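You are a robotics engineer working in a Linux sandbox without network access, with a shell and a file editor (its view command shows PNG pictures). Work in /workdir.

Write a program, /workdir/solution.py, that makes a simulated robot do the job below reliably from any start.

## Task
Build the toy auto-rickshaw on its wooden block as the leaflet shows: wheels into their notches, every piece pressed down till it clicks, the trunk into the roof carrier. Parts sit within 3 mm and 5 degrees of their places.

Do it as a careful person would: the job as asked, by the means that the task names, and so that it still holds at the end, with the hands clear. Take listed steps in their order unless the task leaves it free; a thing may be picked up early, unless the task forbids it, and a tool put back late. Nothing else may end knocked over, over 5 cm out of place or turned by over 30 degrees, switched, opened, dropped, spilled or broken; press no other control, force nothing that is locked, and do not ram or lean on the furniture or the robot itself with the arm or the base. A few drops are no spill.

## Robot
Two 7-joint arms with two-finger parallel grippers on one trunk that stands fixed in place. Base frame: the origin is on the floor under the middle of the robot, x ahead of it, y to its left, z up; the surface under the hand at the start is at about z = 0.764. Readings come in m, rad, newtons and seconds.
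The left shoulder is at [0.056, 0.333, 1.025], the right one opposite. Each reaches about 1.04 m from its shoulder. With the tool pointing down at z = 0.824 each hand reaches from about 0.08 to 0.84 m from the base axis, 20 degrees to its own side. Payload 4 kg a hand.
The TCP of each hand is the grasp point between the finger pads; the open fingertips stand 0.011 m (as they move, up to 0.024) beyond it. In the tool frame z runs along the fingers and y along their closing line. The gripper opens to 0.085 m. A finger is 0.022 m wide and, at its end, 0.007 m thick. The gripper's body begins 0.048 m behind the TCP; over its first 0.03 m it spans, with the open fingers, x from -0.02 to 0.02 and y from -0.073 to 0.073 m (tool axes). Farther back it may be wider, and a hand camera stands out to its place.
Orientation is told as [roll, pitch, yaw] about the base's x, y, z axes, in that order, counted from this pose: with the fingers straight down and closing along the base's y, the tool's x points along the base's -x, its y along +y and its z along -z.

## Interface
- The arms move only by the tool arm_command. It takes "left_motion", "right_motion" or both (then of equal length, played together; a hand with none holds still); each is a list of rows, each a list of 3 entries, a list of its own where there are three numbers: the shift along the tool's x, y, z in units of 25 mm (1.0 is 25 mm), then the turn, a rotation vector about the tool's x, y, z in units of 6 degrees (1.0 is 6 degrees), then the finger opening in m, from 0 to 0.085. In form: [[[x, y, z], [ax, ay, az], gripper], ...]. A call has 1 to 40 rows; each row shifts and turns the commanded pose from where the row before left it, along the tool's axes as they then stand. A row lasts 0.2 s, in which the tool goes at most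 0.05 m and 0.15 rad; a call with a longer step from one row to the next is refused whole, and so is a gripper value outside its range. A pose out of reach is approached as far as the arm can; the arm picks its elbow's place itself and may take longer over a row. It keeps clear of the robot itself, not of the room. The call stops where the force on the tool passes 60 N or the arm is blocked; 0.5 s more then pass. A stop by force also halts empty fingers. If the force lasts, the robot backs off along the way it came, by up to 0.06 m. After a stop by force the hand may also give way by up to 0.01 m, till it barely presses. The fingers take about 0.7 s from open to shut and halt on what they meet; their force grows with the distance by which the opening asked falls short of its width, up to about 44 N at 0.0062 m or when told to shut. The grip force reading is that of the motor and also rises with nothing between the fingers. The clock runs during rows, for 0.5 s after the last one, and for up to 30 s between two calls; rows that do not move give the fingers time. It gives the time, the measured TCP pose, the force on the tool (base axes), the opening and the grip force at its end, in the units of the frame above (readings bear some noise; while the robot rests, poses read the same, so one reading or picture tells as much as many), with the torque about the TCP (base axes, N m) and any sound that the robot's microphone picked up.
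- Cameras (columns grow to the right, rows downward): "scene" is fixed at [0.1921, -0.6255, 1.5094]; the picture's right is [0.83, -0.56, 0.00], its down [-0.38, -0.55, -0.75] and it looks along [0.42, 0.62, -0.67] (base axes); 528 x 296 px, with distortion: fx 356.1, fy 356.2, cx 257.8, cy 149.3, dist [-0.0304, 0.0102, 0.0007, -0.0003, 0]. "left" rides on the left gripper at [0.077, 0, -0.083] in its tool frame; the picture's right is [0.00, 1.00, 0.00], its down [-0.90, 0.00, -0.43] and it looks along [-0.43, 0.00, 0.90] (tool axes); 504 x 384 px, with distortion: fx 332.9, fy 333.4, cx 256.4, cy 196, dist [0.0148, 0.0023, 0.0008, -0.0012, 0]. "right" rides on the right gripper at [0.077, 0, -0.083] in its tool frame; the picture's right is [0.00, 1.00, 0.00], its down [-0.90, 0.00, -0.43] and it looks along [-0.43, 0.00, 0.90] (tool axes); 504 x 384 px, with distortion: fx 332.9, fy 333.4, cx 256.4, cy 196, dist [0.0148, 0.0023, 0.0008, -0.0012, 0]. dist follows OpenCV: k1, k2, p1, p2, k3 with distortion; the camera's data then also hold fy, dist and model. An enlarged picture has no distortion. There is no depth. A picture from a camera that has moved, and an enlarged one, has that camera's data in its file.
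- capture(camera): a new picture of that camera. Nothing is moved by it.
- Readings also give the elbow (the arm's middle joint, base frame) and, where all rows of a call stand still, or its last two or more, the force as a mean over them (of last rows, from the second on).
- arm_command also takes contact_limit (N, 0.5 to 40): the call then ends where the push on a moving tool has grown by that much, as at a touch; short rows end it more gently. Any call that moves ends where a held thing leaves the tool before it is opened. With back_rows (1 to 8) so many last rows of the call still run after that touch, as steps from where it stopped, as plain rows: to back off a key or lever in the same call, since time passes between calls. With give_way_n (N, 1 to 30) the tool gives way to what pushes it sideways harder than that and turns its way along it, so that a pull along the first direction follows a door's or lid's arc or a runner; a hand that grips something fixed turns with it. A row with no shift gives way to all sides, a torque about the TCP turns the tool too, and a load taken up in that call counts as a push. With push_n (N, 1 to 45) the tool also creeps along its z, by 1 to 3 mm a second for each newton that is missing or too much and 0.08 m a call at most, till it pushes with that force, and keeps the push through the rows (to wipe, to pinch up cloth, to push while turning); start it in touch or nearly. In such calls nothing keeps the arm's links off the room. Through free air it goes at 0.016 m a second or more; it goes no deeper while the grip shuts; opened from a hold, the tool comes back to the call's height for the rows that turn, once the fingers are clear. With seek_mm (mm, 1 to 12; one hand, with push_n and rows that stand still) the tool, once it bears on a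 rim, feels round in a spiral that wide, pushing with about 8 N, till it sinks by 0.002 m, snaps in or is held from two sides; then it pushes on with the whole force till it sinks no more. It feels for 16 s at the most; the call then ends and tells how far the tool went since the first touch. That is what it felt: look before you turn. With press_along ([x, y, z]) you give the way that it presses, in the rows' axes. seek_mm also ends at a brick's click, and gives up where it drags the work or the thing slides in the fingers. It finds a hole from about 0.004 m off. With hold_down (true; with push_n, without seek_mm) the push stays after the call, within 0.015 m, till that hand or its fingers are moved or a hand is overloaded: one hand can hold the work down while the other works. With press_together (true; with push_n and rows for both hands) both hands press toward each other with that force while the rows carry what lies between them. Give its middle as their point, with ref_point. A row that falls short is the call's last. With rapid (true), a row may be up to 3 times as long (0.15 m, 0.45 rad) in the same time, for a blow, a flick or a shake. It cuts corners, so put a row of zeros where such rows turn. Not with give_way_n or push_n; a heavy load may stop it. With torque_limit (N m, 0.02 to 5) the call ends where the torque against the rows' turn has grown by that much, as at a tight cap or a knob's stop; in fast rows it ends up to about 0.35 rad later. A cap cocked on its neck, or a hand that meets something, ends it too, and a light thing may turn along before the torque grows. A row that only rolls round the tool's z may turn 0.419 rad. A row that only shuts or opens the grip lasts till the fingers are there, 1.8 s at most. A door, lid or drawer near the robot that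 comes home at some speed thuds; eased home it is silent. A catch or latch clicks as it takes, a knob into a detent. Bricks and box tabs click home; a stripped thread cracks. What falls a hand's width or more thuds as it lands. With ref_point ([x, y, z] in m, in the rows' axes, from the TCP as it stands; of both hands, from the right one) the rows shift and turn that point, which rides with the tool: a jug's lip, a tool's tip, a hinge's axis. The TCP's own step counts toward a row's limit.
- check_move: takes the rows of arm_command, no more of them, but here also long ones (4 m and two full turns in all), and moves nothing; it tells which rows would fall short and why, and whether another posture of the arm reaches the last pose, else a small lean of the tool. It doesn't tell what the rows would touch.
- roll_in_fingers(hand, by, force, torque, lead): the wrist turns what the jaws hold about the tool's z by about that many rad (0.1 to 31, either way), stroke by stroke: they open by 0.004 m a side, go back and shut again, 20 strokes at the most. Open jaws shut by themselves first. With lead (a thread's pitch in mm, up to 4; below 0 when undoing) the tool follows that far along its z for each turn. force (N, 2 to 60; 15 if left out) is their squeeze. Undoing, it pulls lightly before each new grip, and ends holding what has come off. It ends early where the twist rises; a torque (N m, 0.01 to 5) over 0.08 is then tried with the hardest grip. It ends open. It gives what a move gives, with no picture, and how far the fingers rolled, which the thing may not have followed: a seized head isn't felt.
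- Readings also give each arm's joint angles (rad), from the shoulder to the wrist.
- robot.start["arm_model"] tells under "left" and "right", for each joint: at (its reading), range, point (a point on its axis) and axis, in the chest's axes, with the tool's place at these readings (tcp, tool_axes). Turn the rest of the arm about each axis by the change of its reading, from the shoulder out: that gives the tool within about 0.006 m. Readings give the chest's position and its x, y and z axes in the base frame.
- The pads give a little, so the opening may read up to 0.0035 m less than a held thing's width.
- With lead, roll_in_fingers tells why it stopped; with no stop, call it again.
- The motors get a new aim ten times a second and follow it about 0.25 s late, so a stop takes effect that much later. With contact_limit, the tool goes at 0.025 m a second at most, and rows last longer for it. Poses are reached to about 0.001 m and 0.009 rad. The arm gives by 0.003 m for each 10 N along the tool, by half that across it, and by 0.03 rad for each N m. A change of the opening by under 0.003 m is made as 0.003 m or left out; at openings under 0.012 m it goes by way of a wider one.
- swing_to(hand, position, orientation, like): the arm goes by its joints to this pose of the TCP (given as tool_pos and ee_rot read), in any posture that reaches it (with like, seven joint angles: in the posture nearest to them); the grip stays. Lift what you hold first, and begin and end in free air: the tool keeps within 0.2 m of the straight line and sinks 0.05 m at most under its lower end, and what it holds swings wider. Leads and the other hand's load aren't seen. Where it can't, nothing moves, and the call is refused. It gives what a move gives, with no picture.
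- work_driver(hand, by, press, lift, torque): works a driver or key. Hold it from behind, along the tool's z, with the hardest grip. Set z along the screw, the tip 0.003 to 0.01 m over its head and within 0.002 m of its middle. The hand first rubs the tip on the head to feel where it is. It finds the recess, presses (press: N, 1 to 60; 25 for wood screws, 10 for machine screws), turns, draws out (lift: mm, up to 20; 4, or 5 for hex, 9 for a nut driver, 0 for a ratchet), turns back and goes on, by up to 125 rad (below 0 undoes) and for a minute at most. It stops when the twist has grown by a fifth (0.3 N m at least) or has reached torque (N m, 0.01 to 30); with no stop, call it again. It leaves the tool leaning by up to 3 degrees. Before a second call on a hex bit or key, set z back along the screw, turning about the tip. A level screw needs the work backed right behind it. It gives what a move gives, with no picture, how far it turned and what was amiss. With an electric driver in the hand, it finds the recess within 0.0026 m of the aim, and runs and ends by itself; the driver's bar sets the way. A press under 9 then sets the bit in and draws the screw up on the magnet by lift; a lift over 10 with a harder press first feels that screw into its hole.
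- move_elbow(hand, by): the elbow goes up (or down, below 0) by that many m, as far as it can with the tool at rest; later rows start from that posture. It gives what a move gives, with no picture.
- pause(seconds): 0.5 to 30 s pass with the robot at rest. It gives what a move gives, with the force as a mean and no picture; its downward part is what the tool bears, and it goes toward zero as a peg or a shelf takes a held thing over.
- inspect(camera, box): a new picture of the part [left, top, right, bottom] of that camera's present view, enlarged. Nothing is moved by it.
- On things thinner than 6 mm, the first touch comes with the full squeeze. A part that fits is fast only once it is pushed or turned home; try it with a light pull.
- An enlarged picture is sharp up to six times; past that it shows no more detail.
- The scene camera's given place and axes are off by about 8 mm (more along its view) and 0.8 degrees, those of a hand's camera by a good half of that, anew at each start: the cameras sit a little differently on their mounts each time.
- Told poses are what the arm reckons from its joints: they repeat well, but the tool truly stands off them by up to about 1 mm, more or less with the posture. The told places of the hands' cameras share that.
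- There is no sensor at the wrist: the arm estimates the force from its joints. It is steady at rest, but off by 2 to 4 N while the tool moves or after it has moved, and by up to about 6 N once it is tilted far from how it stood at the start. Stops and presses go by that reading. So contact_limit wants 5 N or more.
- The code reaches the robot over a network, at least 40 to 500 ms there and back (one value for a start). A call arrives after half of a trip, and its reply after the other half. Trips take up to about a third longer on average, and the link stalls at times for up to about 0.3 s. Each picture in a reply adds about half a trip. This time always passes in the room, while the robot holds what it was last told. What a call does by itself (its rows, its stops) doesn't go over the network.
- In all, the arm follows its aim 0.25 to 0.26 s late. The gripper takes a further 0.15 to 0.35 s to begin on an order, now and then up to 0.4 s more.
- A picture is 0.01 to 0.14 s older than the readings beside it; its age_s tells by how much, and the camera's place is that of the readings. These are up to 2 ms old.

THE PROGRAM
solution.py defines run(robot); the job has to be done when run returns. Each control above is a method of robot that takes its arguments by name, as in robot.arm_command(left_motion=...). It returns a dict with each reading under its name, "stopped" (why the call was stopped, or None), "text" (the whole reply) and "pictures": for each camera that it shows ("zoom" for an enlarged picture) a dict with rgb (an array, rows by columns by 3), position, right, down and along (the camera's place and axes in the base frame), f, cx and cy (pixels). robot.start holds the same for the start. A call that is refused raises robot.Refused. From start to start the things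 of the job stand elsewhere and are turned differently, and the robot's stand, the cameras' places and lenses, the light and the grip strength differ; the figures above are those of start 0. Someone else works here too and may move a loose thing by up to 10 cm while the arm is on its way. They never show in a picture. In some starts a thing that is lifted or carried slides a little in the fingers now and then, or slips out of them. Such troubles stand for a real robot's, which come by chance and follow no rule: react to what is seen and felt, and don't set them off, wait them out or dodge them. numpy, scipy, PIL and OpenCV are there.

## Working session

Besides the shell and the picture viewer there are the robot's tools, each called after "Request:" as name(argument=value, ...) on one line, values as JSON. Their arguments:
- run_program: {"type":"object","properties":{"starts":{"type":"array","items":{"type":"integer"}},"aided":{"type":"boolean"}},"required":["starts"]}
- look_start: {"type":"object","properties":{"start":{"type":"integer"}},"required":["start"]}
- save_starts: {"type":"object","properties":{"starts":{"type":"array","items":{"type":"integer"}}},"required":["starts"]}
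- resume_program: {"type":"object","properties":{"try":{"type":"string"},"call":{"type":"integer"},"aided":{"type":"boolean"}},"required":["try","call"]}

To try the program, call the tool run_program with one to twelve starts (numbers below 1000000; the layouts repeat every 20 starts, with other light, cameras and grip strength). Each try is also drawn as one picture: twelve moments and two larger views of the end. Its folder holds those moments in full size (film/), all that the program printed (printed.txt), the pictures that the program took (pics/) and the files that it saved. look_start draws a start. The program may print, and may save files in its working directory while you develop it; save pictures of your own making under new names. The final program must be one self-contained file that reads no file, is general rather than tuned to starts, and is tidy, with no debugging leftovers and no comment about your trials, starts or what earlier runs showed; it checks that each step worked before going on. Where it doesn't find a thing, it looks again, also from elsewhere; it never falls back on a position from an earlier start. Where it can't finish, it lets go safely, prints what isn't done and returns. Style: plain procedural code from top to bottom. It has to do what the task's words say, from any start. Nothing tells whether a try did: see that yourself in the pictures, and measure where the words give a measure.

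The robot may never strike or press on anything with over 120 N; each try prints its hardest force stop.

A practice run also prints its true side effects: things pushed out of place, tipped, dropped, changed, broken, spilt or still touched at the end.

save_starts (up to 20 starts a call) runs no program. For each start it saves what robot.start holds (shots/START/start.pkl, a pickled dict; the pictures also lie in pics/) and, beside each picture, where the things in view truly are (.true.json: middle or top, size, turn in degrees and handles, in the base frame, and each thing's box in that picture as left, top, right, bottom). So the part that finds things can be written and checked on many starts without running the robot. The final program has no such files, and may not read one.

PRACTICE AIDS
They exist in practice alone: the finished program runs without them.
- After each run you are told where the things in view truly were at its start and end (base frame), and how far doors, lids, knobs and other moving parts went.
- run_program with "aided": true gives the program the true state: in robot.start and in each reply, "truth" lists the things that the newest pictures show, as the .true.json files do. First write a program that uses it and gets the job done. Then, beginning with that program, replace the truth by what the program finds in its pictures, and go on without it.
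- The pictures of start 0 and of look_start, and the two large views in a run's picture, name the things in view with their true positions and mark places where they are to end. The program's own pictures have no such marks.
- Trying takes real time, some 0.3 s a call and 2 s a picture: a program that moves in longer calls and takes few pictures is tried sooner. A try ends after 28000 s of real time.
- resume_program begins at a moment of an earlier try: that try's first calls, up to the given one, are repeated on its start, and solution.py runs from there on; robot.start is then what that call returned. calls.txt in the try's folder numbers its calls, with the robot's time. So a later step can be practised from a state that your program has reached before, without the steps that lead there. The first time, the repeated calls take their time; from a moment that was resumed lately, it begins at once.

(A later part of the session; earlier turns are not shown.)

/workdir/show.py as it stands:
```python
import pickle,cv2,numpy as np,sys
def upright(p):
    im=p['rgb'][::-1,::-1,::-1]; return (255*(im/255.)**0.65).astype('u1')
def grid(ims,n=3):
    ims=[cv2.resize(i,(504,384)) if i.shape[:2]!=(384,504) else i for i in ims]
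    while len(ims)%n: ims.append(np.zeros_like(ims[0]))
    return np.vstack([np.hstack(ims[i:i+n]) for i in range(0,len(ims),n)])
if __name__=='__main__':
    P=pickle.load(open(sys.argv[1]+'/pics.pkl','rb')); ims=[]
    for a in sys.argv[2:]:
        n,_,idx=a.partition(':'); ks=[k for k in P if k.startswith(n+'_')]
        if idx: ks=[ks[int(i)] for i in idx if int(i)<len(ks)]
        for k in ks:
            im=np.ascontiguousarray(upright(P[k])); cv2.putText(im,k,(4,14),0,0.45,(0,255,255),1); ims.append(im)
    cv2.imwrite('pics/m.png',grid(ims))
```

```bash
cd /workdir && cat src/h_cal.py && cat src/g_scan.py && cat t30.py t29.py
```

```text
# ---------------------------------------------------------------- calibrating the hand cameras

def edge_agreement(shape, T, view, blockers):
    """The share of the shape's visible edges that the picture bears out, and their number."""
    edges = edges_in_view(shape, T, view, blockers, 300)
    if len(edges["p"]) < 8:
        return 0.0, 0
    _, _, gap, strength, scale = measure_edges(edges, T, view, 2 * MM)
    hit = strength * np.exp(-0.5 * (gap / np.maximum(0.5 * MM, 0.8 / scale)) ** 2)
    return hit.sum() / np.where(edges["soft"], 0.15, 1.0).sum(), len(hit)


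def solve_mounts(job, marks):
    """Sets the frame's pose and the cameras' mounts so that each mark falls where its camera saw it.

    A mark is (hand, tool pose, points of the frame, the same in the camera); with no tool pose they are the hand's own."""
    start = job["poses"]["frame"]

    def unpack(x):
        changes = [rigid(rotation(y[3:]), y[:3]) for y in x.reshape(3, 6)]
        return start @ changes[2], {hand: job[hand]["told_mount"] @ change for hand, change in zip(HANDS, changes)}

    def misses(x):
        frame, mounts = unpack(x)
        result = [x[:12] / np.tile(np.repeat([0.006, 0.01], 3), 2)]
        for hand, tool, points, seen in marks:
            q = carry(inverse(mounts[hand]) if tool is None else inverse(tool @ mounts[hand]) @ frame, points)
            result.append((q[:, :2] * seen[:, 2:] / q[:, 2:] - seen[:, :2]).ravel() / MM)
        return np.concatenate(result)

    fit = least_squares(misses, np.zeros(18), loss="soft_l1", f_scale=0.5, x_scale=MM)
    job["poses"]["frame"], mounts = unpack(fit.x)
    for hand in HANDS:
        job[hand]["mount"] = mounts[hand]
    return np.quantile(np.abs(fit.fun[12:]), 0.9)


def calibrate(job, close, wide):
    """Finds how the cameras truly sit from pictures of the frame and of the open fingers; tells whether all agree."""
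    frame, pads = job["shapes"]["frame"], shape_of(open_pads_model, 1.5)
    for round_ in range(5):
        block, marks = [(job["shapes"]["board"], job["poses"]["frame"])], []
        for view in close + wide * (round_ > 1):
            T = job["poses"]["frame"]
            if len(edges_in_view(frame, T, view, block)["p"]) < 250:
                continue
            if round_ in (0, 2):
                turns = about(EZ, np.arange(-4, 5)) @ T[:3, :3]
                poses, merit = scan(job, frame_model, view, carry(T, frame["middle"]), turns, 1.5 * MM, 14 - 4 * round_)
                T = poses[merit.argmax()]
            T = refine_pose(frame, T, [view], block, (3, 2, 1.5, 1, 1, 1))
            if edge_agreement(frame, T, view, block)[0] > 0.35:
                points = edges_in_view(frame, T, view, [], 60)["p"]
                tool = steady_tool(job[view["hand"]], view["told"])
                marks.append((view["hand"], tool, points, carry(inverse(view["T"]) @ T, points)))
        enough = all(sum(mark[0] == hand for mark in marks) >= 3 for hand in HANDS)
        for hand in HANDS if round_ > 2 else ():
            views = [dict(view, T=job[hand]["mount"], blockers=[]) for view in wide if view["hand"] == hand]
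            T = refine_pose(pads, np.eye(4), views, (), (3, 2, 1.5, 1, 0.7, 0.5), np.diag([0, 0, 0, 1e12, 1e12, 1e12]))
            if views and edge_agreement(pads, T, views[0], [])[0] > 0.4:
                points = edges_in_view(pads, T, views[0], [])["p"]
                marks += [(hand, None, points, carry(inverse(views[0]["T"]) @ T, points))] * 3
        miss = solve_mounts(job, marks)
        for view in close + wide:
            place_view(job[view["hand"]], view)
    return enough and miss < 1.5
# ---------------------------------------------------------------- searching a picture for a shape

EDGE_BINS = 8


def colour_probes(shape, eye, edges, count):
    """Points on the shape's skin and just outside its outline, the colours that they test and their signs."""
    inside, paints, _ = visible_skin(shape, eye, count)
    outside = edges["p"] + edges["out"] * np.clip(shape["reach"] / 25, 2 * MM, 10 * MM)
    rim = np.flatnonzero(edges["outline"] & ~hidden(shape, eye, eye + (outside - eye) * 2))
    k, rim = np.arange(count) % len(inside), rim[np.linspace(0, len(rim) - 1, count).astype(int)]
    return np.r_[inside[k], outside[rim]], np.r_[paints[k], edges["colour"][rim]], np.repeat([1, -1], count)


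@functools.cache
def outlooks(model):
    """What the shape shows toward each of many directions: samples of its edges and of its colours."""
    shape = shape_of(model)
    directions = sphere_points(150)
    count = int(np.clip(shape["reach"] / MM, 50, 120))
    table = []
    for eye in shape["middle"] + 0.4 * directions:
        edges = visible_edges(shape, eye)
        firm = np.flatnonzero(~edges["soft"])
        e = firm[np.linspace(0, len(firm) - 1, count).astype(int)]
        weights = np.where(edges["outline"][e], 1.0, 0.5)
        probes, paints, signs = colour_probes(shape, eye, edges, 36)
        table.append((edges["p"][e] - shape["middle"], edges["along"][e], weights / weights.sum(),
                      probes - shape["middle"], paints, signs / len(signs)))
    return directions, *map(np.array, zip(*table))


def from_above(view, centre, pitch, half):
    """The view as a camera at the same place would show it that looks straight down, round the centre."""
    height = view["T"][2, 3] - centre[2]
    above = dict(T=rigid(POINTING_DOWN, view["T"][:3, 3]), f=height / pitch, c=np.zeros(2), size=np.full(2, 2 * half + 1))
    above["c"] = half - project(above, centre)[0]
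    steps = np.arange(-half, half + 1) * pitch
    ground = centre + np.stack(np.broadcast_arrays(-steps, steps[:, None], 0), -1)
    pixels, depth = project(view, ground)
    blur = 0.45 * pitch * view["f"] / height
    image = cv2.GaussianBlur(view["image"], (0, 0), np.sqrt(blur ** 2 - 0.5)) if blur > 0.8 else view["image"]
    above["image"] = sample(image, pixels)
    above["ground"], above["pixels"] = ground, pixels
    above["valid"] = ((pixels > 0) & (pixels < view["size"] - 1)).all(2) & (sample(view["free"], pixels) > 0) & (depth > 0.03)
    return above


def edge_maps(above):
    """For each direction across an edge: how much such an edge stands out near each pixel."""
    gx, gy = (cv2.Sobel(above["image"], -1, *d, scale=0.25) for d in ((1, 0), (0, 1)))
    xx, yy, xy = (gx * gx).sum(2), (gy * gy).sum(2), (gx * gy).sum(2)
    angle = np.arctan2(2 * xy, xx - yy) / 2
    strength = (xx + yy) / (xx + yy + 0.25 ** 2) * cv2.erode(above["valid"].astype(np.float32), np.ones((3, 3)))
    maps = []
    for k in range(EDGE_BINS):
        response = (strength * np.cos(angle - k * np.pi / EDGE_BINS) ** 6).astype(np.float32)
        maps.append(cv2.GaussianBlur(response, (0, 0), 1.0) - 0.7 * cv2.GaussianBlur(response, (0, 0), 5.0))
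    return np.array(maps)


def gather(maps, layers, pixels, weights, reach):
    """For each hypothesis and each shift up to reach pixels, the weighted sum of the maps at its points."""
    size = maps.shape[1]
    x, y = np.clip(np.round(pixels).astype(int) - reach, 0, size - 2 * reach - 1).transpose(2, 0, 1)
    windows = np.lib.stride_tricks.sliding_window_view(maps, (2 * reach + 1,) * 2, axis=(1, 2))
    total = np.zeros((len(x),) + windows.shape[3:], np.float32)
    for k in range(x.shape[1]):
        total += windows[layers[:, k], y[:, k], x[:, k]] * weights[:, k, None, None].astype(np.float32)
    return total


def colour_maps(job, view, above, paints=np.arange(len(COLOURS))):
    return colour_evidence(job, view, above["pixels"], paints[:, None, None], above["image"]) * above["valid"]


def scan(job, model, view, centre, turns, pitch, reach):
    """For each turn of the shape, its best pose within reach pixels of the centre and that pose's merit."""
    shape = shape_of(model)
    directions, points, along, weights, probes, paints, signs = outlooks(model)
    above = from_above(view, centre, pitch, int(1.2 * shape["reach"] / pitch) + reach + 5)
    side = (unit(view["T"][:3, 3] - centre) @ turns @ directions.T).argmax(1)
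    points, along, probes = (v[side] @ turns.swapaxes(1, 2) for v in (points, along, probes))
    pixels = project(above, centre + points)[0]
    dx, dy = (project(above, centre + points + along * MM)[0] - pixels).transpose(2, 0, 1)
    layers = np.round(np.arctan2(dx, -dy) / np.pi * EDGE_BINS).astype(int) % EDGE_BINS
    merit = gather(edge_maps(above), layers, pixels, weights[side], reach)
    if "evidence" in job[view["hand"]]:
        pixels = project(above, centre + probes)[0]
        merit += 0.5 * gather(colour_maps(job, view, above), paints[side], pixels, signs[side], reach)
    best = merit.reshape(len(turns), -1).argmax(1)
    y, x = np.subtract(np.unravel_index(best, merit.shape[1:]), reach) * pitch
    poses = np.tile(np.eye(4), (len(turns), 1, 1))
    poses[:, :3, :3] = turns
    poses[:, :3, 3] = centre + np.c_[-x, y, 0 * x] - turns @ shape["middle"]
    return poses, merit.max((1, 2))
from h import *
import h as H, warnings; warnings.filterwarnings('ignore')
def recal(run,st,verbose=True):
    job,V=load_dump(run,st); sv=[v['id'] for v in job['survey']]
    close=[V[i] for i in range(1,max(sv)) if i not in sv]; wide=job['survey']
    job['poses']=dict(V[1]['poses']); y=lambda T:np.degrees(np.arctan2(T[1,0],T[0,0]))+90
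    for h in HANDS: job[h]['mount']=job[h]['told_mount']; job[h].pop('evidence',None)
    for v in close+wide: place_view(job[v['hand']],v)
    if verbose: print('start',y(job['poses']['frame']),job['poses']['frame'][:3,3]*1000)
    def sm(job,marks):
        r=solve_mounts(job,marks); F=job['poses']['frame']; out=[]
        for hand,tool,pts,seen in marks:
            q=carry(inverse(job[hand]['mount']) if tool is None else inverse(tool@job[hand]['mount'])@F,pts)
            out.append('%s%.1f'%(hand[0].upper() if tool is None else hand[0],np.sqrt((((q[:,:2]*seen[:,2:]/q[:,2:]-seen[:,:2])/MM)**2).sum(1).mean())))
        if verbose: print('yaw %.2f miss %.2f'%(y(F),r),F[:3,3]*1000,' '.join(out))
        job['miss']=r
        return r
    H.solve_mounts=sm
    ok=calibrate(job,close,wide); print(st,ok,'yaw %.2f miss %.2f'%(y(job['poses']['frame']),job['miss']))
    return job,V
if __name__=='__main__':
    job,V=recal('022',145); recal('022',139)
    ims=[draw(V[i],[(job['shapes']['frame'],job['poses']['frame'])]) for i in (1,2,3,11,12,13)]
    cv2.imwrite('pics/t.png',np.vstack([np.hstack([cv2.resize(i,(504,383)) for i in ims[k:k+3]]) for k in (0,3)]))
import pickle,glob,sys,numpy as np
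from scipy.spatial.transform import Rotation as R
for d in sorted(glob.glob('runs/02[02]_start*')):
    D=pickle.load(open(d+'/ck_rear_axle.pkl','rb')); y=lambda T:np.degrees(np.arctan2(T[1,0],T[0,0]))+90
    print(d[5:],'frame %.2f board %.2f'%(y(D['poses']['frame']),y(D['poses']['board'])),np.round(D['poses']['board'][:3,3]*1000,1),[np.round(np.degrees(R.from_matrix((np.linalg.inv(D[h]['told_mount'])@D[h]['mount'])[:3,:3]).as_rotvec()),1).tolist() for h in('left','right')])
```

```bash
cd /workdir && cat src/j_survey.py src/c_edge.py src/e_cam.py src/f_world.py
```

```text
# ---------------------------------------------------------------- looking the table over

def slanted(azimuth, tilt):
    """The direction that points down, leaning by the tilt toward the azimuth (degrees)."""
    return about(EZ, azimuth) @ about(EY, -tilt) @ -EZ


def levelled(T):
    return rigid(about(EZ, np.degrees(np.arctan2(T[1, 0] - T[0, 1], T[0, 0] + T[1, 1]))), T[:3, 3])


def stiffness_of(shift, lift, tilt, spin):
    """Ties a fit to its start, by how far it may be off: sideways and in height (mm), in tilt and spin (degrees)."""
    return np.diag(1 / np.r_[np.array([shift, shift, lift]) * MM, np.radians([tilt, tilt, spin])] ** 2) * 8


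def find_frame(job):
    """Looks for the frame from one place after another."""
    for x, y in ((0.55, 0), (0.55, -0.25), (0.55, 0.25), (0.72, 0), (0.4, 0), (0.55, -0.45), (0.55, 0.45)):
        hand, centre = "left" if y > 0 else "right", np.array([x, y, job["table"] + 0.033])
        if go_to_viewpoint(job, hand, centre, -EZ, 0.44):
            view = take_picture(job, hand)
            poses, merit = scan(job, frame_model, view, centre, about(EZ, np.arange(0, 360, 3)), 3 * MM, 55)
            if merit.max() > 0.22:
                job["poses"]["frame"] = job["poses"]["board"] = poses[merit.argmax()]
                return True
    return False


def survey(job, hand):
    """Pictures from above of this hand's half of the board and of the table round it."""
    board, views = job["poses"]["board"], []
    side = np.sign(board[1, 0]) * SIDE[hand]
    for x, y in ((120, -30), (120, 190), (360, 190), (360, -30)):
        target = carry(board, np.array([side * x, y, TABLE_TOP]) * MM)
        outward = np.degrees(np.arctan2(*(target - shoulder(hand))[1::-1]))
        if any(go_to_viewpoint(job, hand, target, slanted(outward, tilt), 0.40) for tilt in (0, 15, 30)):
            views.append(take_picture(job, hand))
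    return views


def frame_pictures(job, hand):
    """Close pictures of the frame from five sides."""
    frame, views = job["poses"]["frame"], []
    outward = np.degrees(np.arctan2(*(frame[:3, 3] - shoulder(hand))[1::-1]))
    for azimuth, tilt in ((0, 0), (75, 35), (0, 42), (-75, 35), (180, 18)):
        if go_to_viewpoint(job, hand, frame[:3, 3], slanted(outward + azimuth, tilt), 0.27):
            views.append(take_picture(job, hand, carry(frame, job["shapes"]["frame"]["hull"]), 0.02))
    return views


def leaflet_picture(job, hand):
    board = job["poses"]["board"]
    target, behind = carry(board, np.array([0, 300, 30]) * MM), np.degrees(np.arctan2(board[1, 1], board[0, 1]))
    reached = any(go_to_viewpoint(job, hand, target, slanted(behind - 30 * SIDE[hand], tilt), 0.5) for tilt in (35, 45, 25))
    return [take_picture(job, hand)] if reached else []


def find_leaflet(job, views):
    """Finds the leaflet that stands behind the board, so that the hands keep off it.

    Its plane is the one on which the views show the same print; its edges then tell where it stands in that plane."""
    shape, board = job["shapes"]["leaflet"], job["poses"]["board"]
    sheet = np.array([(x, y, 0) for x in range(-180, 181, 9) for y in range(20, 250, 9)]) * MM
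    planes = [board @ offset(0, y, TABLE_TOP) @ rigid(about(EZ, yaw) @ about(EX, 60))
              for y in range(210, 380, 2) for yaw in range(-15, 16)]
    points = np.array([carry(T, sheet) for T in planes])
    prints = []
    for view in views:
        grey = view["image"][..., 0]
        detail = np.tanh(8 * (cv2.GaussianBlur(grey, (0, 0), 1.5) - cv2.GaussianBlur(grey, (0, 0), 6))) * view["free"]
        prints.append(sample(np.pad(detail[1:-1, 1:-1], 1), project(view, points)[0]))
    plane = planes[(np.sum(prints, 0) ** 2 - np.sum(np.square(prints), 0)).sum(1).argmax()]
    T = max((plane @ offset(x, 0, 0) for x in range(-160, 161, 4)), key=lambda T: judge(job, "leaflet", T, views))
    T = refine_pose(shape, T, views, (), (4, 3, 3, 2), stiffness_of(5, 1, 0.3, 1))
    if judge(job, "leaflet", T, views) > 0.15:
        job["poses"]["leaflet"] = T


def get_bearings(job):
    """Finds the frame, calibrates the cameras on it and surveys the table; tells whether that worked."""
    park(job, "left")
    if not find_frame(job):
        return False
    job["poses"].update({name: job["poses"]["board"] @ entry["pocket"] for name, entry in KIT.items()})
    close, wide, ahead = [], [], []
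    for hand in ("right", "left"):
        close += frame_pictures(job, hand)
        ahead += leaflet_picture(job, hand)
        wide += survey(job, hand)
        match_told_poses(job[hand])
    for view in close + wide + ahead:
        place_view(job[view["hand"]], view)
    if not calibrate(job, close, wide + ahead):
        return False
    frame = job["poses"]["frame"] = levelled(job["poses"]["frame"])
    board = refine_pose(job["shapes"]["board"], frame, wide, known_things(job, ["board"]), (6, 5, 4, 3, 2, 2),
                        stiffness_of(0.5, 0.05, 0.01, 2))
    job["poses"]["board"], job["table"] = levelled(board), board[2, 3] + TABLE_TOP * MM
    job["poses"].update({name: job["poses"]["board"] @ entry["pocket"] for name, entry in KIT.items()})
    for hand in HANDS:
        learn_cast(job, hand, [view for view in close if view["hand"] == hand])
        learn_backdrop(job, hand, [view for view in wide if view["hand"] == hand])
    find_leaflet(job, ahead)
    job["survey"] = wide + ahead
    for name in KIT:
        T = refine_pose(job["shapes"][name], job["poses"][name], wide, known_things(job, [name]), (3, 2, 1.5, 1),
                        stiffness_of(2, 0.3, 0.2, 1))
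        if judge(job, name, T, wide) > 0.33:
            job["poses"][name] = T
        else:
            del job["poses"][name]
    return True


def nearer_hands(place):
    return sorted(HANDS, key=lambda hand: np.linalg.norm(place - shoulder(hand)))


def close_pictures(job, hand, name, centre, count=3):
    """Enlarged pictures of the room round the centre, from sides that lie well apart and have a free view."""
    radius, things = job["shapes"][name]["reach"] + 0.012, known_things(job, [name])
    points = centre + sphere_points(40) * radius * [0.5, 0.5, 0.1]
    distance = 0.2 + radius
    sights = np.array([-EZ] + [slanted(azimuth, tilt) for azimuth in range(0, 360, 30) for tilt in (25, 45)])
    merit = []
    for sight in sights:
        strain = viewpoints(job, hand, centre, sight, distance)[2]
        eye = rigid(rotation(turn_between(EZ, sight)), centre - sight * distance)
        free = in_sight(dict(job[hand]["lens"], T=eye), points, things).mean()
        merit.append(2 * free - 0.3 * strain.min() if len(strain) else -np.inf)
    merit, views, apart = np.array(merit), [], np.full(len(sights), 1.0)
    while len(views) < count and merit.max() > 0.6:
        k = (merit + apart).argmax()
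        merit[k] = -np.inf
        if go_to_viewpoint(job, hand, centre, sights[k], distance):
            views.append(take_picture(job, hand, centre + sphere_points(40) * radius, 0))
            apart = np.minimum(apart, np.linalg.norm(sights - sights[k], axis=1))
    return views


def study(job, name, centre):
    """Looks closely at a place where the piece may lie; if it does, notes its pose."""
    for hand in nearer_hands(centre):
        set_opening(job, hand, WIDEST)
        views = close_pictures(job, hand, name, centre)
        if len(views) > 1:
            score, T = fit_anywise(job, name, centre, views, 10)
            if score > 0.38:
                job["poses"][name] = T
            return score > 0.38
    return False


def locate(job, name, views, centres=None):
    """Searches the wide views for the piece, by its colours or at the given centres, and checks the likeliest places."""
    job["poses"].pop(name, None)
    guesses = []
    for centre in colour_spots(job, name, views)[:4] if centres is None else centres:
        if showing := views_of(job, name, centre, views):
            guesses.append(fit_anywise(job, name, centre, showing, 4))
            if guesses[-1][0] > 0.55:
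                break
    guesses.sort(key=score_of, reverse=True)
    return any(study(job, name, carry(T, job["shapes"][name]["middle"])) for score, T in guesses[:3] if score > 0.25)


def landing(job, name, point):
    """Where the piece's middle would come to rest if it fell straight down from the point."""
    reach = job["shapes"][name]["reach"]
    tops = np.vstack([carry(T, shape["skin"]["p"]) for shape, T in known_things(job, [name])])
    under = (np.linalg.norm(tops[:, :2] - point[:2], axis=1) < 0.3 * reach) & (tops[:, 2] < point[2])
    return np.r_[point[:2], min(point[2], tops[under, 2].max(initial=job["table"]) + 0.5 * reach)]


def search_vehicle(job, name, near):
    """Looks for a piece that has fallen onto or into the vehicle, beginning near a point."""
    frame, step = job["poses"]["frame"], max(20, 0.7 * job["shapes"][name]["reach"] / MM)
    hand, views = nearer_hands(frame[:3, 3])[0], []
    set_opening(job, hand, WIDEST)
    for azimuth, tilt in ((0, 0), (0, 40), (90, 30), (-90, 30), (180, 20)):
        if go_to_viewpoint(job, hand, frame[:3, 3] + EZ * 0.04, slanted(azimuth, tilt), 0.32):
            views.append(take_picture(job, hand))
    grid = np.array(list(itertools.product(np.arange(-125, 125, step), np.arange(-50, 70, step), (60, 160)))) * MM
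    centres = np.unique(np.round([landing(job, name, point) for point in carry(frame, grid)], 3), axis=0)
    return locate(job, name, views, centres[np.argsort(np.linalg.norm(centres - near, axis=1))])


def look_around(job, centre):
    """Wide pictures from three sides of the place where a piece was last seen."""
    hand, views = nearer_hands(centre)[0], []
    target = np.r_[centre[:2], job["table"]]
    outward = np.degrees(np.arctan2(*(target - shoulder(hand))[1::-1]))
    set_opening(job, hand, WIDEST)
    for azimuth, tilt in ((-60, 25), (0, 12), (60, 25), (0, 35)):
        if len(views) < 3 and go_to_viewpoint(job, hand, target, slanted(outward + azimuth, tilt), 0.36):
            views.append(take_picture(job, hand))
    return views


def search(job, name):
    """Finds a piece whose place is not known: under where it was last seen, round there, all over the table, on the vehicle."""
    last = landing(job, name, job["last_seen"].get(name, (job["poses"]["board"] @ KIT[name]["pocket"])[:3, 3]))
    if study(job, name, last) or locate(job, name, look_around(job, last)):
        return True
    views = []
    for hand in HANDS:
        set_opening(job, hand, WIDEST)
        views += survey(job, hand) + leaflet_picture(job, hand)
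    return locate(job, name, views) or search_vehicle(job, name, last)
# ---------------------------------------------------------------- fitting a shape's edges to pictures

def make_view(picture, camera=None):
    """A picture with its camera's pose, as brightness and two colour differences on a log scale."""
    r, g, b = cv2.split(np.log(cv2.GaussianBlur(picture["rgb"].astype(np.float32), (0, 0), 0.7) + 14))
    return dict(T=camera, f=picture["f"], c=np.array([picture["cx"], picture["cy"]]), rgb=picture["rgb"],
                size=np.array(r.shape[::-1]), image=cv2.merge([(r + g + b) / 3, 1.5 * (r - g), 1.2 * ((r + g) / 2 - b)]))


def project(view, points):
    q = (points - view["T"][:3, 3]) @ view["T"][:3, :3]
    depth = np.maximum(q[..., 2], 0.01)
    return view["c"] + view["f"] * q[..., :2] / depth[..., None], depth


def sample(image, pixels):
    flat = pixels.reshape(len(pixels), -1, 2).astype(np.float32)
    return cv2.remap(image, flat, None, cv2.INTER_LINEAR, borderMode=cv2.BORDER_REPLICATE).reshape(
        pixels.shape[:-1] + image.shape[2:])


def silhouette(view, things):
    """A mask of the pixels that the (shape, pose) things cover."""
    mask = np.zeros(view["size"][::-1], np.uint8)
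    for shape, T in things:
        for corners in shape["outlines"]:
            pixels, depth = project(view, carry(T, corners))
            if depth.min() > 0.01:
                cv2.fillConvexPoly(mask, cv2.convexHull(np.round(pixels).astype(np.int32)), 1)
    return mask


def in_sight(view, points, blockers):
    """Which points lie in the picture and behind none of the (shape, pose) blockers."""
    pixels, depth = project(view, points)
    seen = ((pixels > 3) & (pixels < view["size"] - 4)).all(1) & (depth > 0.03)
    eye = view["T"][:3, 3]
    for shape, T in [*blockers, *view.get("blockers", ())]:
        if not seen.any():
            break
        middle, sight = carry(T, shape["middle"]) - eye, points - eye
        reach = np.clip(sight @ middle / (sight * sight).sum(1), 0, 1)
        near = np.flatnonzero(seen & (np.linalg.norm(sight * reach[:, None] - middle, axis=1) < shape["reach"]))
        if len(near):
            back = inverse(T)
            seen[near] = ~hidden(shape, carry(back, eye), carry(back, points[near]), shape.get("shrink", 0.4 * MM))
    return seen


def edges_in_view(shape, T, view, blockers, most=500):
    edges = visible_edges(shape, carry(inverse(T), view["T"][:3, 3]))
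    use = np.flatnonzero(in_sight(view, carry(T, edges["p"]), blockers)) if len(edges["p"]) else np.zeros(0, int)
    use = use[np.linspace(0, len(use) - 1, min(most, len(use))).astype(int)]
    return {key: value[use] for key, value in edges.items()}


def measure_edges(edges, T, view, window):
    """Looks across each edge sample for the picture's edge, up to window metres off.

    Gives the samples in the world, the directions across them, the distances found and their strengths."""
    points = carry(T, edges["p"])
    pixels, depth = project(view, points)
    scale = view["f"] / depth
    along = project(view, points + edges["along"] @ T[:3, :3].T * MM)[0] - pixels
    length = np.linalg.norm(along, axis=1) / (scale * MM)
    along = unit(along)
    across = along[:, ::-1] * [1, -1]
    outward = project(view, points + edges["out"] @ T[:3, :3].T * MM)[0] - pixels
    across *= np.where((across * outward).sum(1, keepdims=True) < 0, -1, 1)

    reach = max(3.0, window * np.median(scale))
    stride = max(1.0, reach / 14)
    half = int(np.ceil(reach / stride)) + 1
    steps = np.arange(-half - 1, half + 2) * stride
    spread = np.array([-1, -0.5, 0, 0.5, 1]) * max(1.2, 0.7 * MM * np.median(scale))
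    grid = pixels[:, None, None] + steps[:, None, None] * across[:, None, None] + spread[:, None] * along[:, None, None]
    profile = sample(view["image"], grid).mean(2)
    slope = np.linalg.norm(profile[:, 2:] - profile[:, :-2], axis=2)
    middle, before, after = slope[:, 1:-1], slope[:, :-2], slope[:, 2:]
    merit = middle / (middle + 0.12) * ((middle >= before) & (middle >= after))
    best = (merit * np.exp(-0.5 * (steps[2:-2] / (0.6 * reach)) ** 2)).argmax(1)
    rows = np.arange(len(points))
    m, b, a = middle[rows, best], before[rows, best], after[rows, best]
    found = steps[2:-2][best] + stride * np.clip((a - b) / np.maximum(2 * (2 * m - a - b), 1e-6), -0.5, 0.5)
    strength = np.clip(m / 0.10 - 0.25, 0, 1) * (merit[rows, best] > 0) * np.clip(length * 2 - 0.3, 0, 1)

    ray = (pixels - view["c"]) / view["f"]
    normal = np.c_[across, -(across * ray).sum(1)] @ view["T"][:3, :3].T
    return points, normal, found / scale, strength * np.where(edges["soft"], 0.15, 1.0), scale


def refine_pose(shape, T, views, blockers=(), windows=(4, 4, 3, 2, 1.5, 1, 1), stiffness=None):
    """Moves the shape till its edges lie on the pictures' edges. A stiffness matrix ties it to where it began."""
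    start = T
    for k, window in enumerate(windows):
        if k % 2 == 0:
            seen = [(view, edges_in_view(shape, T, view, blockers)) for view in views]
            seen = [(view, edges) for view, edges in seen if len(edges["p"]) > 5]
        if not seen:
            break
        found = [measure_edges(edges, T, view, window * MM) for view, edges in seen]
        points, normal, gap, strength, scale = map(np.concatenate, zip(*found))
        pivot = carry(T, shape["middle"])
        J = np.c_[normal, np.cross(points - pivot, normal)]
        tolerance = np.maximum(0.25 * window * MM, 0.5 / scale)
        damping = np.diag([1.0] * 3 + [shape["reach"] ** 2] * 3) * 0.3 / np.median(tolerance) ** 2
        drift = np.r_[pivot - carry(start, shape["middle"]), rotation_vector(T[:3, :3] @ start[:3, :3].T)]
        tie = np.zeros((6, 6)) if stiffness is None else stiffness
        step = np.zeros(6)
        for softness in (2.0, 1.4, 1.0):
            weight = strength / ((softness * tolerance) ** 2 + (gap - J @ step) ** 2) ** 2 * (softness * tolerance) ** 2
            step = np.linalg.solve(J.T @ (J * weight[:, None]) + damping + tie, J.T @ (gap * weight) - tie @ drift)
        T = nudged(T, step, pivot)
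    return T
# ---------------------------------------------------------------- the hand cameras

CAMERA_PLACE = np.array([0.077, 0, -0.083])


def camera_pose(picture):
    axes = Rotation.from_matrix(np.array([picture["right"], picture["down"], picture["along"]]).T)
    return rigid(axes.as_matrix(), picture["position"])


def steady_tool(arm, told):
    """The tool's pose as the camera's told pose gives it, which is steadier than the reading."""
    return shifted(told, -arm["told_offset"]) @ inverse(arm["told_mount"])


def place_view(arm, view, others=()):
    """Gives the view its camera's pose and what is in its way: its own fingers and other (shape, pose) things."""
    tool = steady_tool(arm, view["told"])
    view["T"] = tool @ arm["mount"]
    view["blockers"] = [(dict(shape, shrink=-MM), T) for shape, T in [(finger_shape(round(view["width"])), tool), *others]]
    view["free"] = cv2.erode(1 - silhouette(view, view["blockers"]), np.ones((7, 7)))


def take_picture(job, hand, points=None, margin=0.01):
    """A picture of the camera's whole view, or enlarged to show the points with a margin round them."""
    arm = job[hand]
    lens = arm["lens"]
    corners = np.array([[0, 0], lens["size"]])
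    if points is not None:
        pixels, depth = project(dict(lens, T=arm["tool"] @ arm["mount"]), points)
        low, high = np.clip([pixels.min(0), pixels.max(0)], *corners)
        share = ((high - low + 2 * margin * lens["f"] / depth.mean()) / lens["size"]).max()
        half = lens["size"] * np.clip(share, 1 / 6, 1) / 2
        middle = np.clip((low + high) / 2, half, lens["size"] - half)
        corners = np.array([middle - half, middle + half])
    return enlarge(job, hand, corners)


def enlarge(job, hand, corners):
    arm = job[hand]
    picture = job["robot"].inspect(camera=hand, box=np.round(corners).astype(int).ravel().tolist())["pictures"]["zoom"]
    told = camera_pose(picture)
    arm["pairs"].append((arm["reading"], told))
    view = dict(make_view(picture), hand=hand, told=told, width=arm["width"])
    arm["tool"] = steady_tool(arm, told)
    place_view(arm, view, hand_things(job, OTHER[hand])[:2])
    return view


def match_told_poses(arm):
    """Finds how the camera's told pose follows from the tool's reading: by its mount and a fixed shift."""
    pairs = arm["pairs"]
    turn = Rotation.from_matrix([(inverse(tool) @ told)[:3, :3] for tool, told in pairs]).mean().as_matrix()
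    arm["told_mount"] = rigid(turn, CAMERA_PLACE)
    arm["told_offset"] = np.mean([told[:3, 3] - carry(tool, CAMERA_PLACE) for tool, told in pairs], 0)


def viewpoints(job, hand, target, sight, distance):
    """Reachable tool poses that look at the target along the line of sight, with their postures and strains."""
    mount = job[hand]["mount"]
    sight = unit(np.array(sight, float))
    aim = rotation(turn_between(mount[:3, :3] @ unit(np.array([0, -0.17, 1])), sight))
    tools = np.array([rigid(R, target - sight * distance - R @ mount[:3, 3])
                      for R in about(sight, np.arange(0, 360, 20)) @ aim])
    joints, strain = postures(hand, tools)
    strain += np.where(tools[:, 2, 2] < -0.55, 1 + tools[:, 2, 2], np.inf)
    return tools[strain < np.inf], joints[strain < np.inf], strain[strain < np.inf]


def go_to_viewpoint(job, hand, target, sight, distance):
    tools, joints, strain = viewpoints(job, hand, target, sight, distance)
    effort = strain + 0.25 * np.abs(joints[:, 6] - job[hand]["joints"][6])
    things = obstacles(job)
    for tool in tools[np.argsort(effort)][:6]:
        if hand_clearance(tool, job[hand]["opening"], things, 0.02) >= 0.02 and travel(job, hand, tool, rest=2):
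            return True
    return False
# ---------------------------------------------------------------- what is known about the room

def table_model():
    return [box(4000, 4000, (-100, 0), "wood")], []


def start_job(robot):
    job = dict(robot=robot, table=0.764, poses={}, fitted=[], clicked=False, survey=[], last_seen={},
               shapes={name: shape_of(entry["model"]) for name, entry in KIT.items()})
    job["shapes"].update(frame=shape_of(frame_model), board=shape_of(board_model, 4.0), leaflet=shape_of(leaflet_model, 6.0))
    job["shapes"]["vehicle"] = job["shapes"]["frame"]
    job.update({hand: dict(opening=WIDEST, holds=None, stays=True) for hand in HANDS})
    take_reading(job, robot.start)
    for hand in HANDS:
        arm, picture = job[hand], robot.start["pictures"][hand]
        arm["lens"] = dict(f=picture["f"], c=np.array([picture["cx"], picture["cy"]]),
                           size=np.array(picture["rgb"].shape[1::-1]))
        arm["pairs"] = [(arm["reading"], camera_pose(picture))]
        match_told_poses(arm)
        arm["mount"] = arm["told_mount"]
    return job


def fast_pieces(job):
    return tuple(name for name in job["fitted"] if KIT[name]["clicks"])


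def known_things(job, without=()):
    """The (shape, pose) of all that is known to stand about; "vehicle" names the frame with what is fast on it."""
    without = [*without, "frame", *fast_pieces(job)] if "vehicle" in without else without
    return [(job["shapes"][name], T) for name, T in job["poses"].items() if name not in without]


def hand_things(job, hand):
    """The hand where it stands and the piece in it."""
    arm = job[hand]
    load = [(job["shapes"][arm["holds"]], arm["tool"] @ arm["grip"])] if arm["holds"] else []
    return [(shape, arm["tool"]) for shape in hand_shapes(arm["width"])] + load


def obstacles(job, without=()):
    return [(shape_of(table_model, 2000.0), rigid(p=EZ * job["table"])), *known_things(job, without)]


def forget(job, name, T):
    """Notes that the piece, last seen at this pose, has to be looked for."""
    job["poses"].pop(name, None)
    job["last_seen"][name] = carry(T, job["shapes"][name]["middle"])


def shift_board(job, frame):
    """Notes a new pose of the frame. The board is loose, and all that stands on it has gone along."""
    change, board = levelled(frame @ inverse(job["poses"]["frame"])), inverse(job["poses"]["board"])
    low, high = job["shapes"]["board"]["bounds"][:, :2]
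    for name, T in job["poses"].items():
        place = (board @ T)[:2, 3]
        if (low < place).all() and (place < high).all():
            job["poses"][name] = change @ T
```

```bash
cd /workdir && cat h.py x_dev.py && export OMP_NUM_THREADS=1 && time python t30.py
```

```text
# offline harness
import glob,pickle,time,sys,json,os
for _f in sorted(glob.glob('/workdir/src/*.py')): exec(compile(open(_f).read(),_f,'exec'))
from show import grid
np.set_printoptions(precision=2,suppress=True,linewidth=190)
RUNS={int(r.split('start')[1])%20:r for r in glob.glob('/workdir/runs/01[234]_start*') if os.path.exists(r+'/survey.pkl')}
def load(k):
    D=pickle.load(open(RUNS[k]+'/survey.pkl','rb'))
    job=dict(table=0.764,poses={},fitted=[],survey=[],leaflet=[],shapes={n:shape_of(e['model']) for n,e in KIT.items()},F=D['F'])
    job['shapes'].update(frame=shape_of(frame_model),board=shape_of(board_model,4.0),leaflet=shape_of(leaflet_model,6.0))
    V={}
    for h in HANDS:
        arm=job[h]=dict(lens=D['lens'][h],opening=85,holds=None,pairs=[D['start'][h]]+[(p['reading'],p['told']) for p in D['pics'].values() if p['hand']==h])
        match_told_poses(arm); arm['mount']=arm['told_mount']
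    if os.path.exists(f'/workdir/cache/cal{k}.pkl'):
        c=pickle.load(open(f'/workdir/cache/cal{k}.pkl','rb'))
        for h in HANDS: job[h]['mount']=c[h]
        job['poses'].update(c['poses'])
    for n,p in D['pics'].items():
        v=dict(make_view(dict(rgb=cv2.imdecode(p['jpg'],1),f=p['f'],cx=p['c'][0],cy=p['c'][1])),hand=p['hand'],told=p['told'],width=min(85,p['width']),name=n)
        place_view(job[p['hand']],v); V[n]=v
    return job,V
def draw(v,items,blockers=(),gam=0.7):
    im=(255*(v['rgb'][...,::-1]/255.)**gam).astype('u1').copy()
    for sh,T in items:
        e=edges_in_view(sh,T,v,blockers,3000)
        if not len(e['p']): continue
        for (x,y),o in zip(project(v,carry(T,e['p']))[0],e['outline']): cv2.circle(im,(int(x*8),int(y*8)),5,(255,0,255) if o else (255,255,0),-1,cv2.LINE_AA,3)
    return im
TRUTH={}
_n=None
for _l in open('/workdir/tab.txt'):
    if not _l.startswith(' '): _n=_l.strip(); continue
    _a=_l.replace('[',' ').replace(']',' ').replace(',',' ').split()
    TRUTH.setdefault((_n,int(_a[0])),[]).append([float(x) for x in _a[1:11]])
NAMES={'rear axle':'rear axle','front wheel':'front wheel','floor':'toy floor','mudguard':'front mudguard','headlamp':'toy headlamp','driver seat':'driver seat','passenger seat':'passenger seat','handlebar':'toy handlebar','rear shell':'rear shell','cowl':'front cowl','windscreen':'toy windscreen','right door':'grille door','left door':'grille door','canopy':'toy canopy','roof carrier':'roof carrier','trunk':'toy trunk'}
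def in_pocket(job,k,n):
    P=job['F']@KIT[n]['pocket']; c=carry(P,job['shapes'][n]['middle'])
    return any(np.linalg.norm(np.array(t[:3])-c)<0.004 and abs(t[6]+90)<3 and t[7]<5 for t in TRUTH.get((NAMES[n],k),[]))

def load_dump(run,start):
    D=pickle.load(open(f'/workdir/runs/{run}_start{start}/dump.pkl','rb'))
    job=dict(table=D['table'],poses=dict(D['poses']),fitted=[],survey=[],clicks=0,shapes={n:shape_of(e['model']) for n,e in KIT.items()})
    job['shapes'].update(frame=shape_of(frame_model),board=shape_of(board_model,4.0),leaflet=shape_of(leaflet_model,6.0))
    job['shapes']['vehicle']=job['shapes']['frame']; job['last_seen']={}
    for h in HANDS: job[h]=dict(D[h],holds=None)
    class Lazy(dict):
        def __missing__(s,i):
            p=D['pics'][i]
            v=dict(make_view(dict(rgb=cv2.imdecode(p['jpg'],1),f=p['f'],cx=p['c'][0],cy=p['c'][1])),hand=p['hand'],told=p['told'],width=min(85,p['width']),id=i,poses=p['poses'],holds=p['holds'],grip=p['grip'])
            v['other']=p.get('other'); v['fitted']=p.get('fitted')
            place_view(job[p['hand']],v,[(x,p['other'][0]) for x in hand_shapes(p['other'][1])] if 'other' in p else ()); s[i]=v; return v
    V=Lazy(); job['survey']=[V[i] for i in D['survey']]; job['npics']=len(D['pics'])
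    keep=job['poses']; job['poses']={n:keep['board']@e['pocket'] for n,e in KIT.items()}|{n:keep[n] for n in('board','frame')}
    for h in HANDS if D["survey"] else (): learn_backdrop(job,h,[v for v in job["survey"][:-2] if v["hand"]==h])
    job['poses']=keep
    return job,V
def fmt(job,a):
    D=inverse(job['poses']['board'])@a
    return '<%.1f %.1f %.1f|%.1f %.1f %.1f>'%(*D[:3,3]*1000,*Rotation.from_matrix(D[:3,:3]).as_euler('xyz',degrees=True))
import pickle,time,traceback,sys,os,warnings
warnings.filterwarnings("ignore","Gimbal")
CAP=2300
_log=open('log.txt','w'); _t0=time.time(); _store=[]; _job=[None]; _depth=[0]
def _fmt(a):
    if isinstance(a,np.ndarray):
        if a.shape==(4,4):
            B=_job[0]['poses'].get('board',np.eye(4)) if _job[0] else np.eye(4); D=inverse(B)@a
            return '<%.1f %.1f %.1f|%.1f %.1f %.1f>'%(*D[:3,3]*1000,*Rotation.from_matrix(D[:3,:3]).as_euler('xyz',degrees=True))
        return str(np.round(a,3).tolist()) if a.size<=7 else 'arr%s'%(a.shape,)
    if isinstance(a,dict): return '' if 'poses' in a else 'v%d'%a['id'] if 'id' in a else '{%s}'%' '.join('%s:%s'%(k,_fmt(v)) for k,v in a.items()) if len(a)<10 else 'dict'
    if isinstance(a,(list,tuple)): return '['+' '.join(_fmt(x) for x in a[:8])+']'
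    if isinstance(a,(float,np.floating)): return '%.3g'%a
    return str(a)[:150]
def log(*a): print('%4.0f'%(_job[0] or {}).get('clock',0),' '*_depth[0]+' '.join(_fmt(x) for x in a),file=_log,flush=True)
def _trace(name):
    f=globals()[name]
    def g(*a,**k):
        _depth[0]+=1; t=time.process_time()
        try: r=f(*a,**k)
        finally: _depth[0]-=1
        log(name,*a,*k.values(),'->',r,'(%.0fs)'%(time.process_time()-t) if time.process_time()-t>2 else ''); return r
    globals()[name]=g
_enlarge=enlarge
def enlarge(job,hand,corners):
    v=_enlarge(job,hand,corners); v['id']=len(_store)
    _store.append(dict(jpg=cv2.imencode('.jpg',v['rgb'],[cv2.IMWRITE_JPEG_QUALITY,96,cv2.IMWRITE_JPEG_SAMPLING_FACTOR,cv2.IMWRITE_JPEG_SAMPLING_FACTOR_444])[1],f=v['f'],c=v['c'],told=v['told'],hand=hand,width=v['width'],poses=dict(job['poses']),holds=job[hand]['holds'],grip=job[hand].get('grip'),clock=job.get('clock'),other=(job[OTHER[hand]]['tool'],job[OTHER[hand]]['width'],job[OTHER[hand]]['holds'],job[OTHER[hand]].get('grip')),fitted=list(job['fitted'])))
    job['calls']+=1
    return v
_take_reading=take_reading
def take_reading(job,reply):
    _job[0]=job; job['clock']=reply.get('clock',0); job['calls']=job.get('calls',-1)+1
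    job['text']=reply.get('text','')
    if reply.get('stopped') or 'heard' in job['text']: log('  !',str(reply.get('stopped') or '')[:130],*[l for l in job['text'].split('\n') if 'heard' in l])
    if 'truth' in reply: job['truth']=reply['truth']
    return _take_reading(job,reply)
def dump(job):
    keep=lambda arm:{k:v for k,v in arm.items() if k!='evidence'}
    pickle.dump(dict(pics=_store,poses=job['poses'],table=job['table'],fitted=job['fitted'],survey=[v['id'] for v in job['survey']],**{h:keep(job[h]) for h in HANDS}),open('dump.pkl','wb'))

def _d(A,B):
    D=inverse(A)@B; return '(%.1f %.1f %.1f|%.1f %.1f %.1f)'%(*D[:3,3]*1000,*np.degrees(rotation_vector(D[:3,:3])))
def _wrap(name):
    def deco(w):
        f=globals()[name]; globals()[name]=lambda *a,**k: w(f,*a,**k)
    return deco
def _short(name):
    @_wrap(name)
    def _(f,job,*a):
        _depth[0]+=1
        try: r=f(job,*a)
        finally: _depth[0]-=1
        log(name,a[0] if a else '','->',r); return r
_notes=[]
@_wrap('follow')
def _(f,job,name,T,views,*a,**k):
    r=f(job,name,T,views,*a,**k); who=sys._getframe(2).f_code.co_name
    if name=='vehicle': _notes.append('%s%d %.2f%s'%(views[0]['hand'][0],views[0]['id'],r[0],'(%.1f %.1f %.1f)'%tuple((inverse(T)@r[1])[:3,3]*1000)))
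    else: log(who,*views,'%.2f'%r[0],_d(T,r[1]),*(['|',*_notes] if _notes else [])); _notes.clear()
    return r
@_wrap('plan_move')
def _(f,job,name):
    if job['clock']>CAP: raise RuntimeError('time cap')
    t=time.process_time(); p=f(job,name); tl=lambda T:np.degrees(np.arccos(np.clip(-T[2,2],-1,1)))
    if p is None: log('PLAN',name,job['poses'][name],'NONE'); return p
    T=job['poses'][name]; tip=carry(p['grasp'],EZ*fingertip(p['width'])*MM)/MM
    log('PLAN',name,T,'%s w%.0f come%.0f go%.0f tilt %.0f>%.0f tip(%.0f %.0f %.0f) lean%.0f'%(p['hand'][0],p['width'],p['come'],p.get('go',0),tl(T@p['lean']@p['grasp']),tl(p['end']@p['grasp']),*tip,angle_between(p['lean'],np.eye(4))),*([p['kind'].upper(),p['end']] if p['kind']!='place' else []),'%.0fs'%(time.process_time()-t)); return p
@_wrap('move')
def _(f,job,hand,poses,*a,**k):
    arm=job[hand]; r=f(job,hand,poses,*a,**k); who=sys._getframe(2).f_code.co_name
    if who in('lower','push_down') or 'push_n' in k or (r and who!='travel'):
        held=inverse(job['poses']['frame'])@arm['tool']@(arm['grip'] if arm['holds'] else offset(0,0,fingertip(0)))
        if arm['holds']: held=shifted(held,-KIT[arm['holds']]['place'][:3,3])
        log(who,{a:b for a,b in k.items() if a in('contact_limit','push_n')},'at',np.round(held[:3,3]*1000,1),'F',np.round(arm['force'],1),'w%.1f'%arm['width'],job['text'][:200].replace('\n',' ') if 'push_n' in k else '')
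    return r
_find_path=find_path
def find_path(job,hand,goal):
    r=_find_path(job,hand,goal)
    if r is None: log('NOPATH',hand,job[hand]['tool'],goal)
    return r
for _n in 'get_bearings locate search pick_up insert set_down hold_out press_home put_aside fit_piece'.split(): _short(_n)
@_wrap('study')
def _(f,job,name,centre):
    n=len(_store); r=f(job,name,centre); log('study',name,'v%d..'%n,r,job.get('score'),job['poses'].get(name)); return r
@_wrap('fit_anywise')
def _(f,job,*a):
    r=f(job,*a); job['score']=r[0]; return r
@_wrap('build')
def _(f,job):
    try: f(job)
    except Exception: log('CRASH'); traceback.print_exc(file=_log); _log.flush()
    log('END fitted',len(job['fitted']),'calls',job['calls'],'pics',len(_store),'real %.0f'%(time.time()-_t0)); dump(job)

@_wrap('fit_piece')
def _(f,job,name):
    if name in job['fitted']: return True
    if not os.path.exists('base.pkl'): pickle.dump({h:job[h]['evidence'].astype(np.float16) for h in HANDS},open('base.pkl','wb'))
    state={k:({a:b for a,b in v.items() if a!='evidence'} if k in HANDS else v) for k,v in job.items() if k not in('robot','shapes','survey','truth')}
    pickle.dump(state,open('ck_%s.pkl'%name.replace(' ','_'),'wb')); log('==',name,'call',job['calls'],'frame',np.round(job['poses']['frame'][:3,3]*1000,1).tolist())
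    return f(job,name)

@_wrap('plan_shove')
def _(f,job,name):
    r=f(job,name); log('SHOVE',r); return r
start -1.4210854715202004e-14 [487.    62.45 805.  ]
yaw -5.93 miss 2.64 [488.52  54.32 805.22] r0.7 r0.9 r0.4 r0.8 r0.6 l0.6 l3.3 l4.2 l1.3 l2.7
yaw -4.12 miss 0.93 [488.96  54.5  805.49] r0.6 r0.6 r0.4 r0.6 r0.5 l1.2 l1.1 l0.7 l0.8 l0.9
yaw -1.65 miss 2.61 [489.38  54.56 805.32] r0.8 r0.9 r1.2 r1.0 r1.1 l0.4 l0.4 l1.7 l0.9 l2.1 r1.8 r0.9 l2.4 l3.5 r5.8 l2.4
yaw -1.37 miss 1.12 [489.42  54.57 805.2 ] r0.6 r0.8 r1.2 r0.5 r0.7 l0.7 l0.5 l0.7 l0.7 l1.1 r1.9 r2.1 l2.5 l2.1 r1.3 l2.0 L0.1 L0.1 L0.1
yaw -1.36 miss 1.00 [489.45  54.59 805.1 ] r0.5 r0.7 r1.2 r0.4 r0.7 l0.8 l0.6 l0.8 l0.6 l1.1 r1.8 r1.2 l2.6 l2.1 r1.1 l2.1 L0.1 L0.1 L0.1
145 True yaw -1.36 miss 1.00
start -1.4210854715202004e-14 [535.    56.45 805.  ]
yaw -0.02 miss 0.38 [539.94  55.36 805.68] r0.3 r0.2 r0.3 r0.3 r0.5 l0.2 l0.5 l0.4 l0.3 l0.3
yaw -0.04 miss 0.39 [539.93  55.36 805.67] r0.3 r0.3 r0.3 r0.3 r0.5 l0.2 l0.5 l0.4 l0.3 l0.3
yaw -0.00 miss 0.47 [540.01  55.42 805.47] r0.3 r0.2 r0.4 r0.3 r0.4 l0.3 l0.6 l0.6 l0.3 l0.2 r0.2 r0.5 l0.4 l0.5 r0.3 l0.6
yaw -0.01 miss 0.30 [540.06  55.46 805.19] r0.2 r0.2 r0.6 r0.4 r0.3 l0.2 l0.7 l0.5 l0.2 l0.3 r0.2 r0.4 l0.4 l0.6 r0.4 l0.8 L0.1 L0.1 L0.1 R0.0 R0.0 R0.0
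yaw -0.01 miss 0.29 [540.05  55.45 805.22] r0.2 r0.2 r0.6 r0.4 r0.3 l0.2 l0.7 l0.5 l0.2 l0.3 r0.2 r0.4 l0.4 l0.6 r0.5 l0.8 L0.1 L0.1 L0.1 R0.0 R0.0 R0.0
139 True yaw -0.01 miss 0.29
real	0m15.376s
user	0m13.952s
sys	0m0.352s
```

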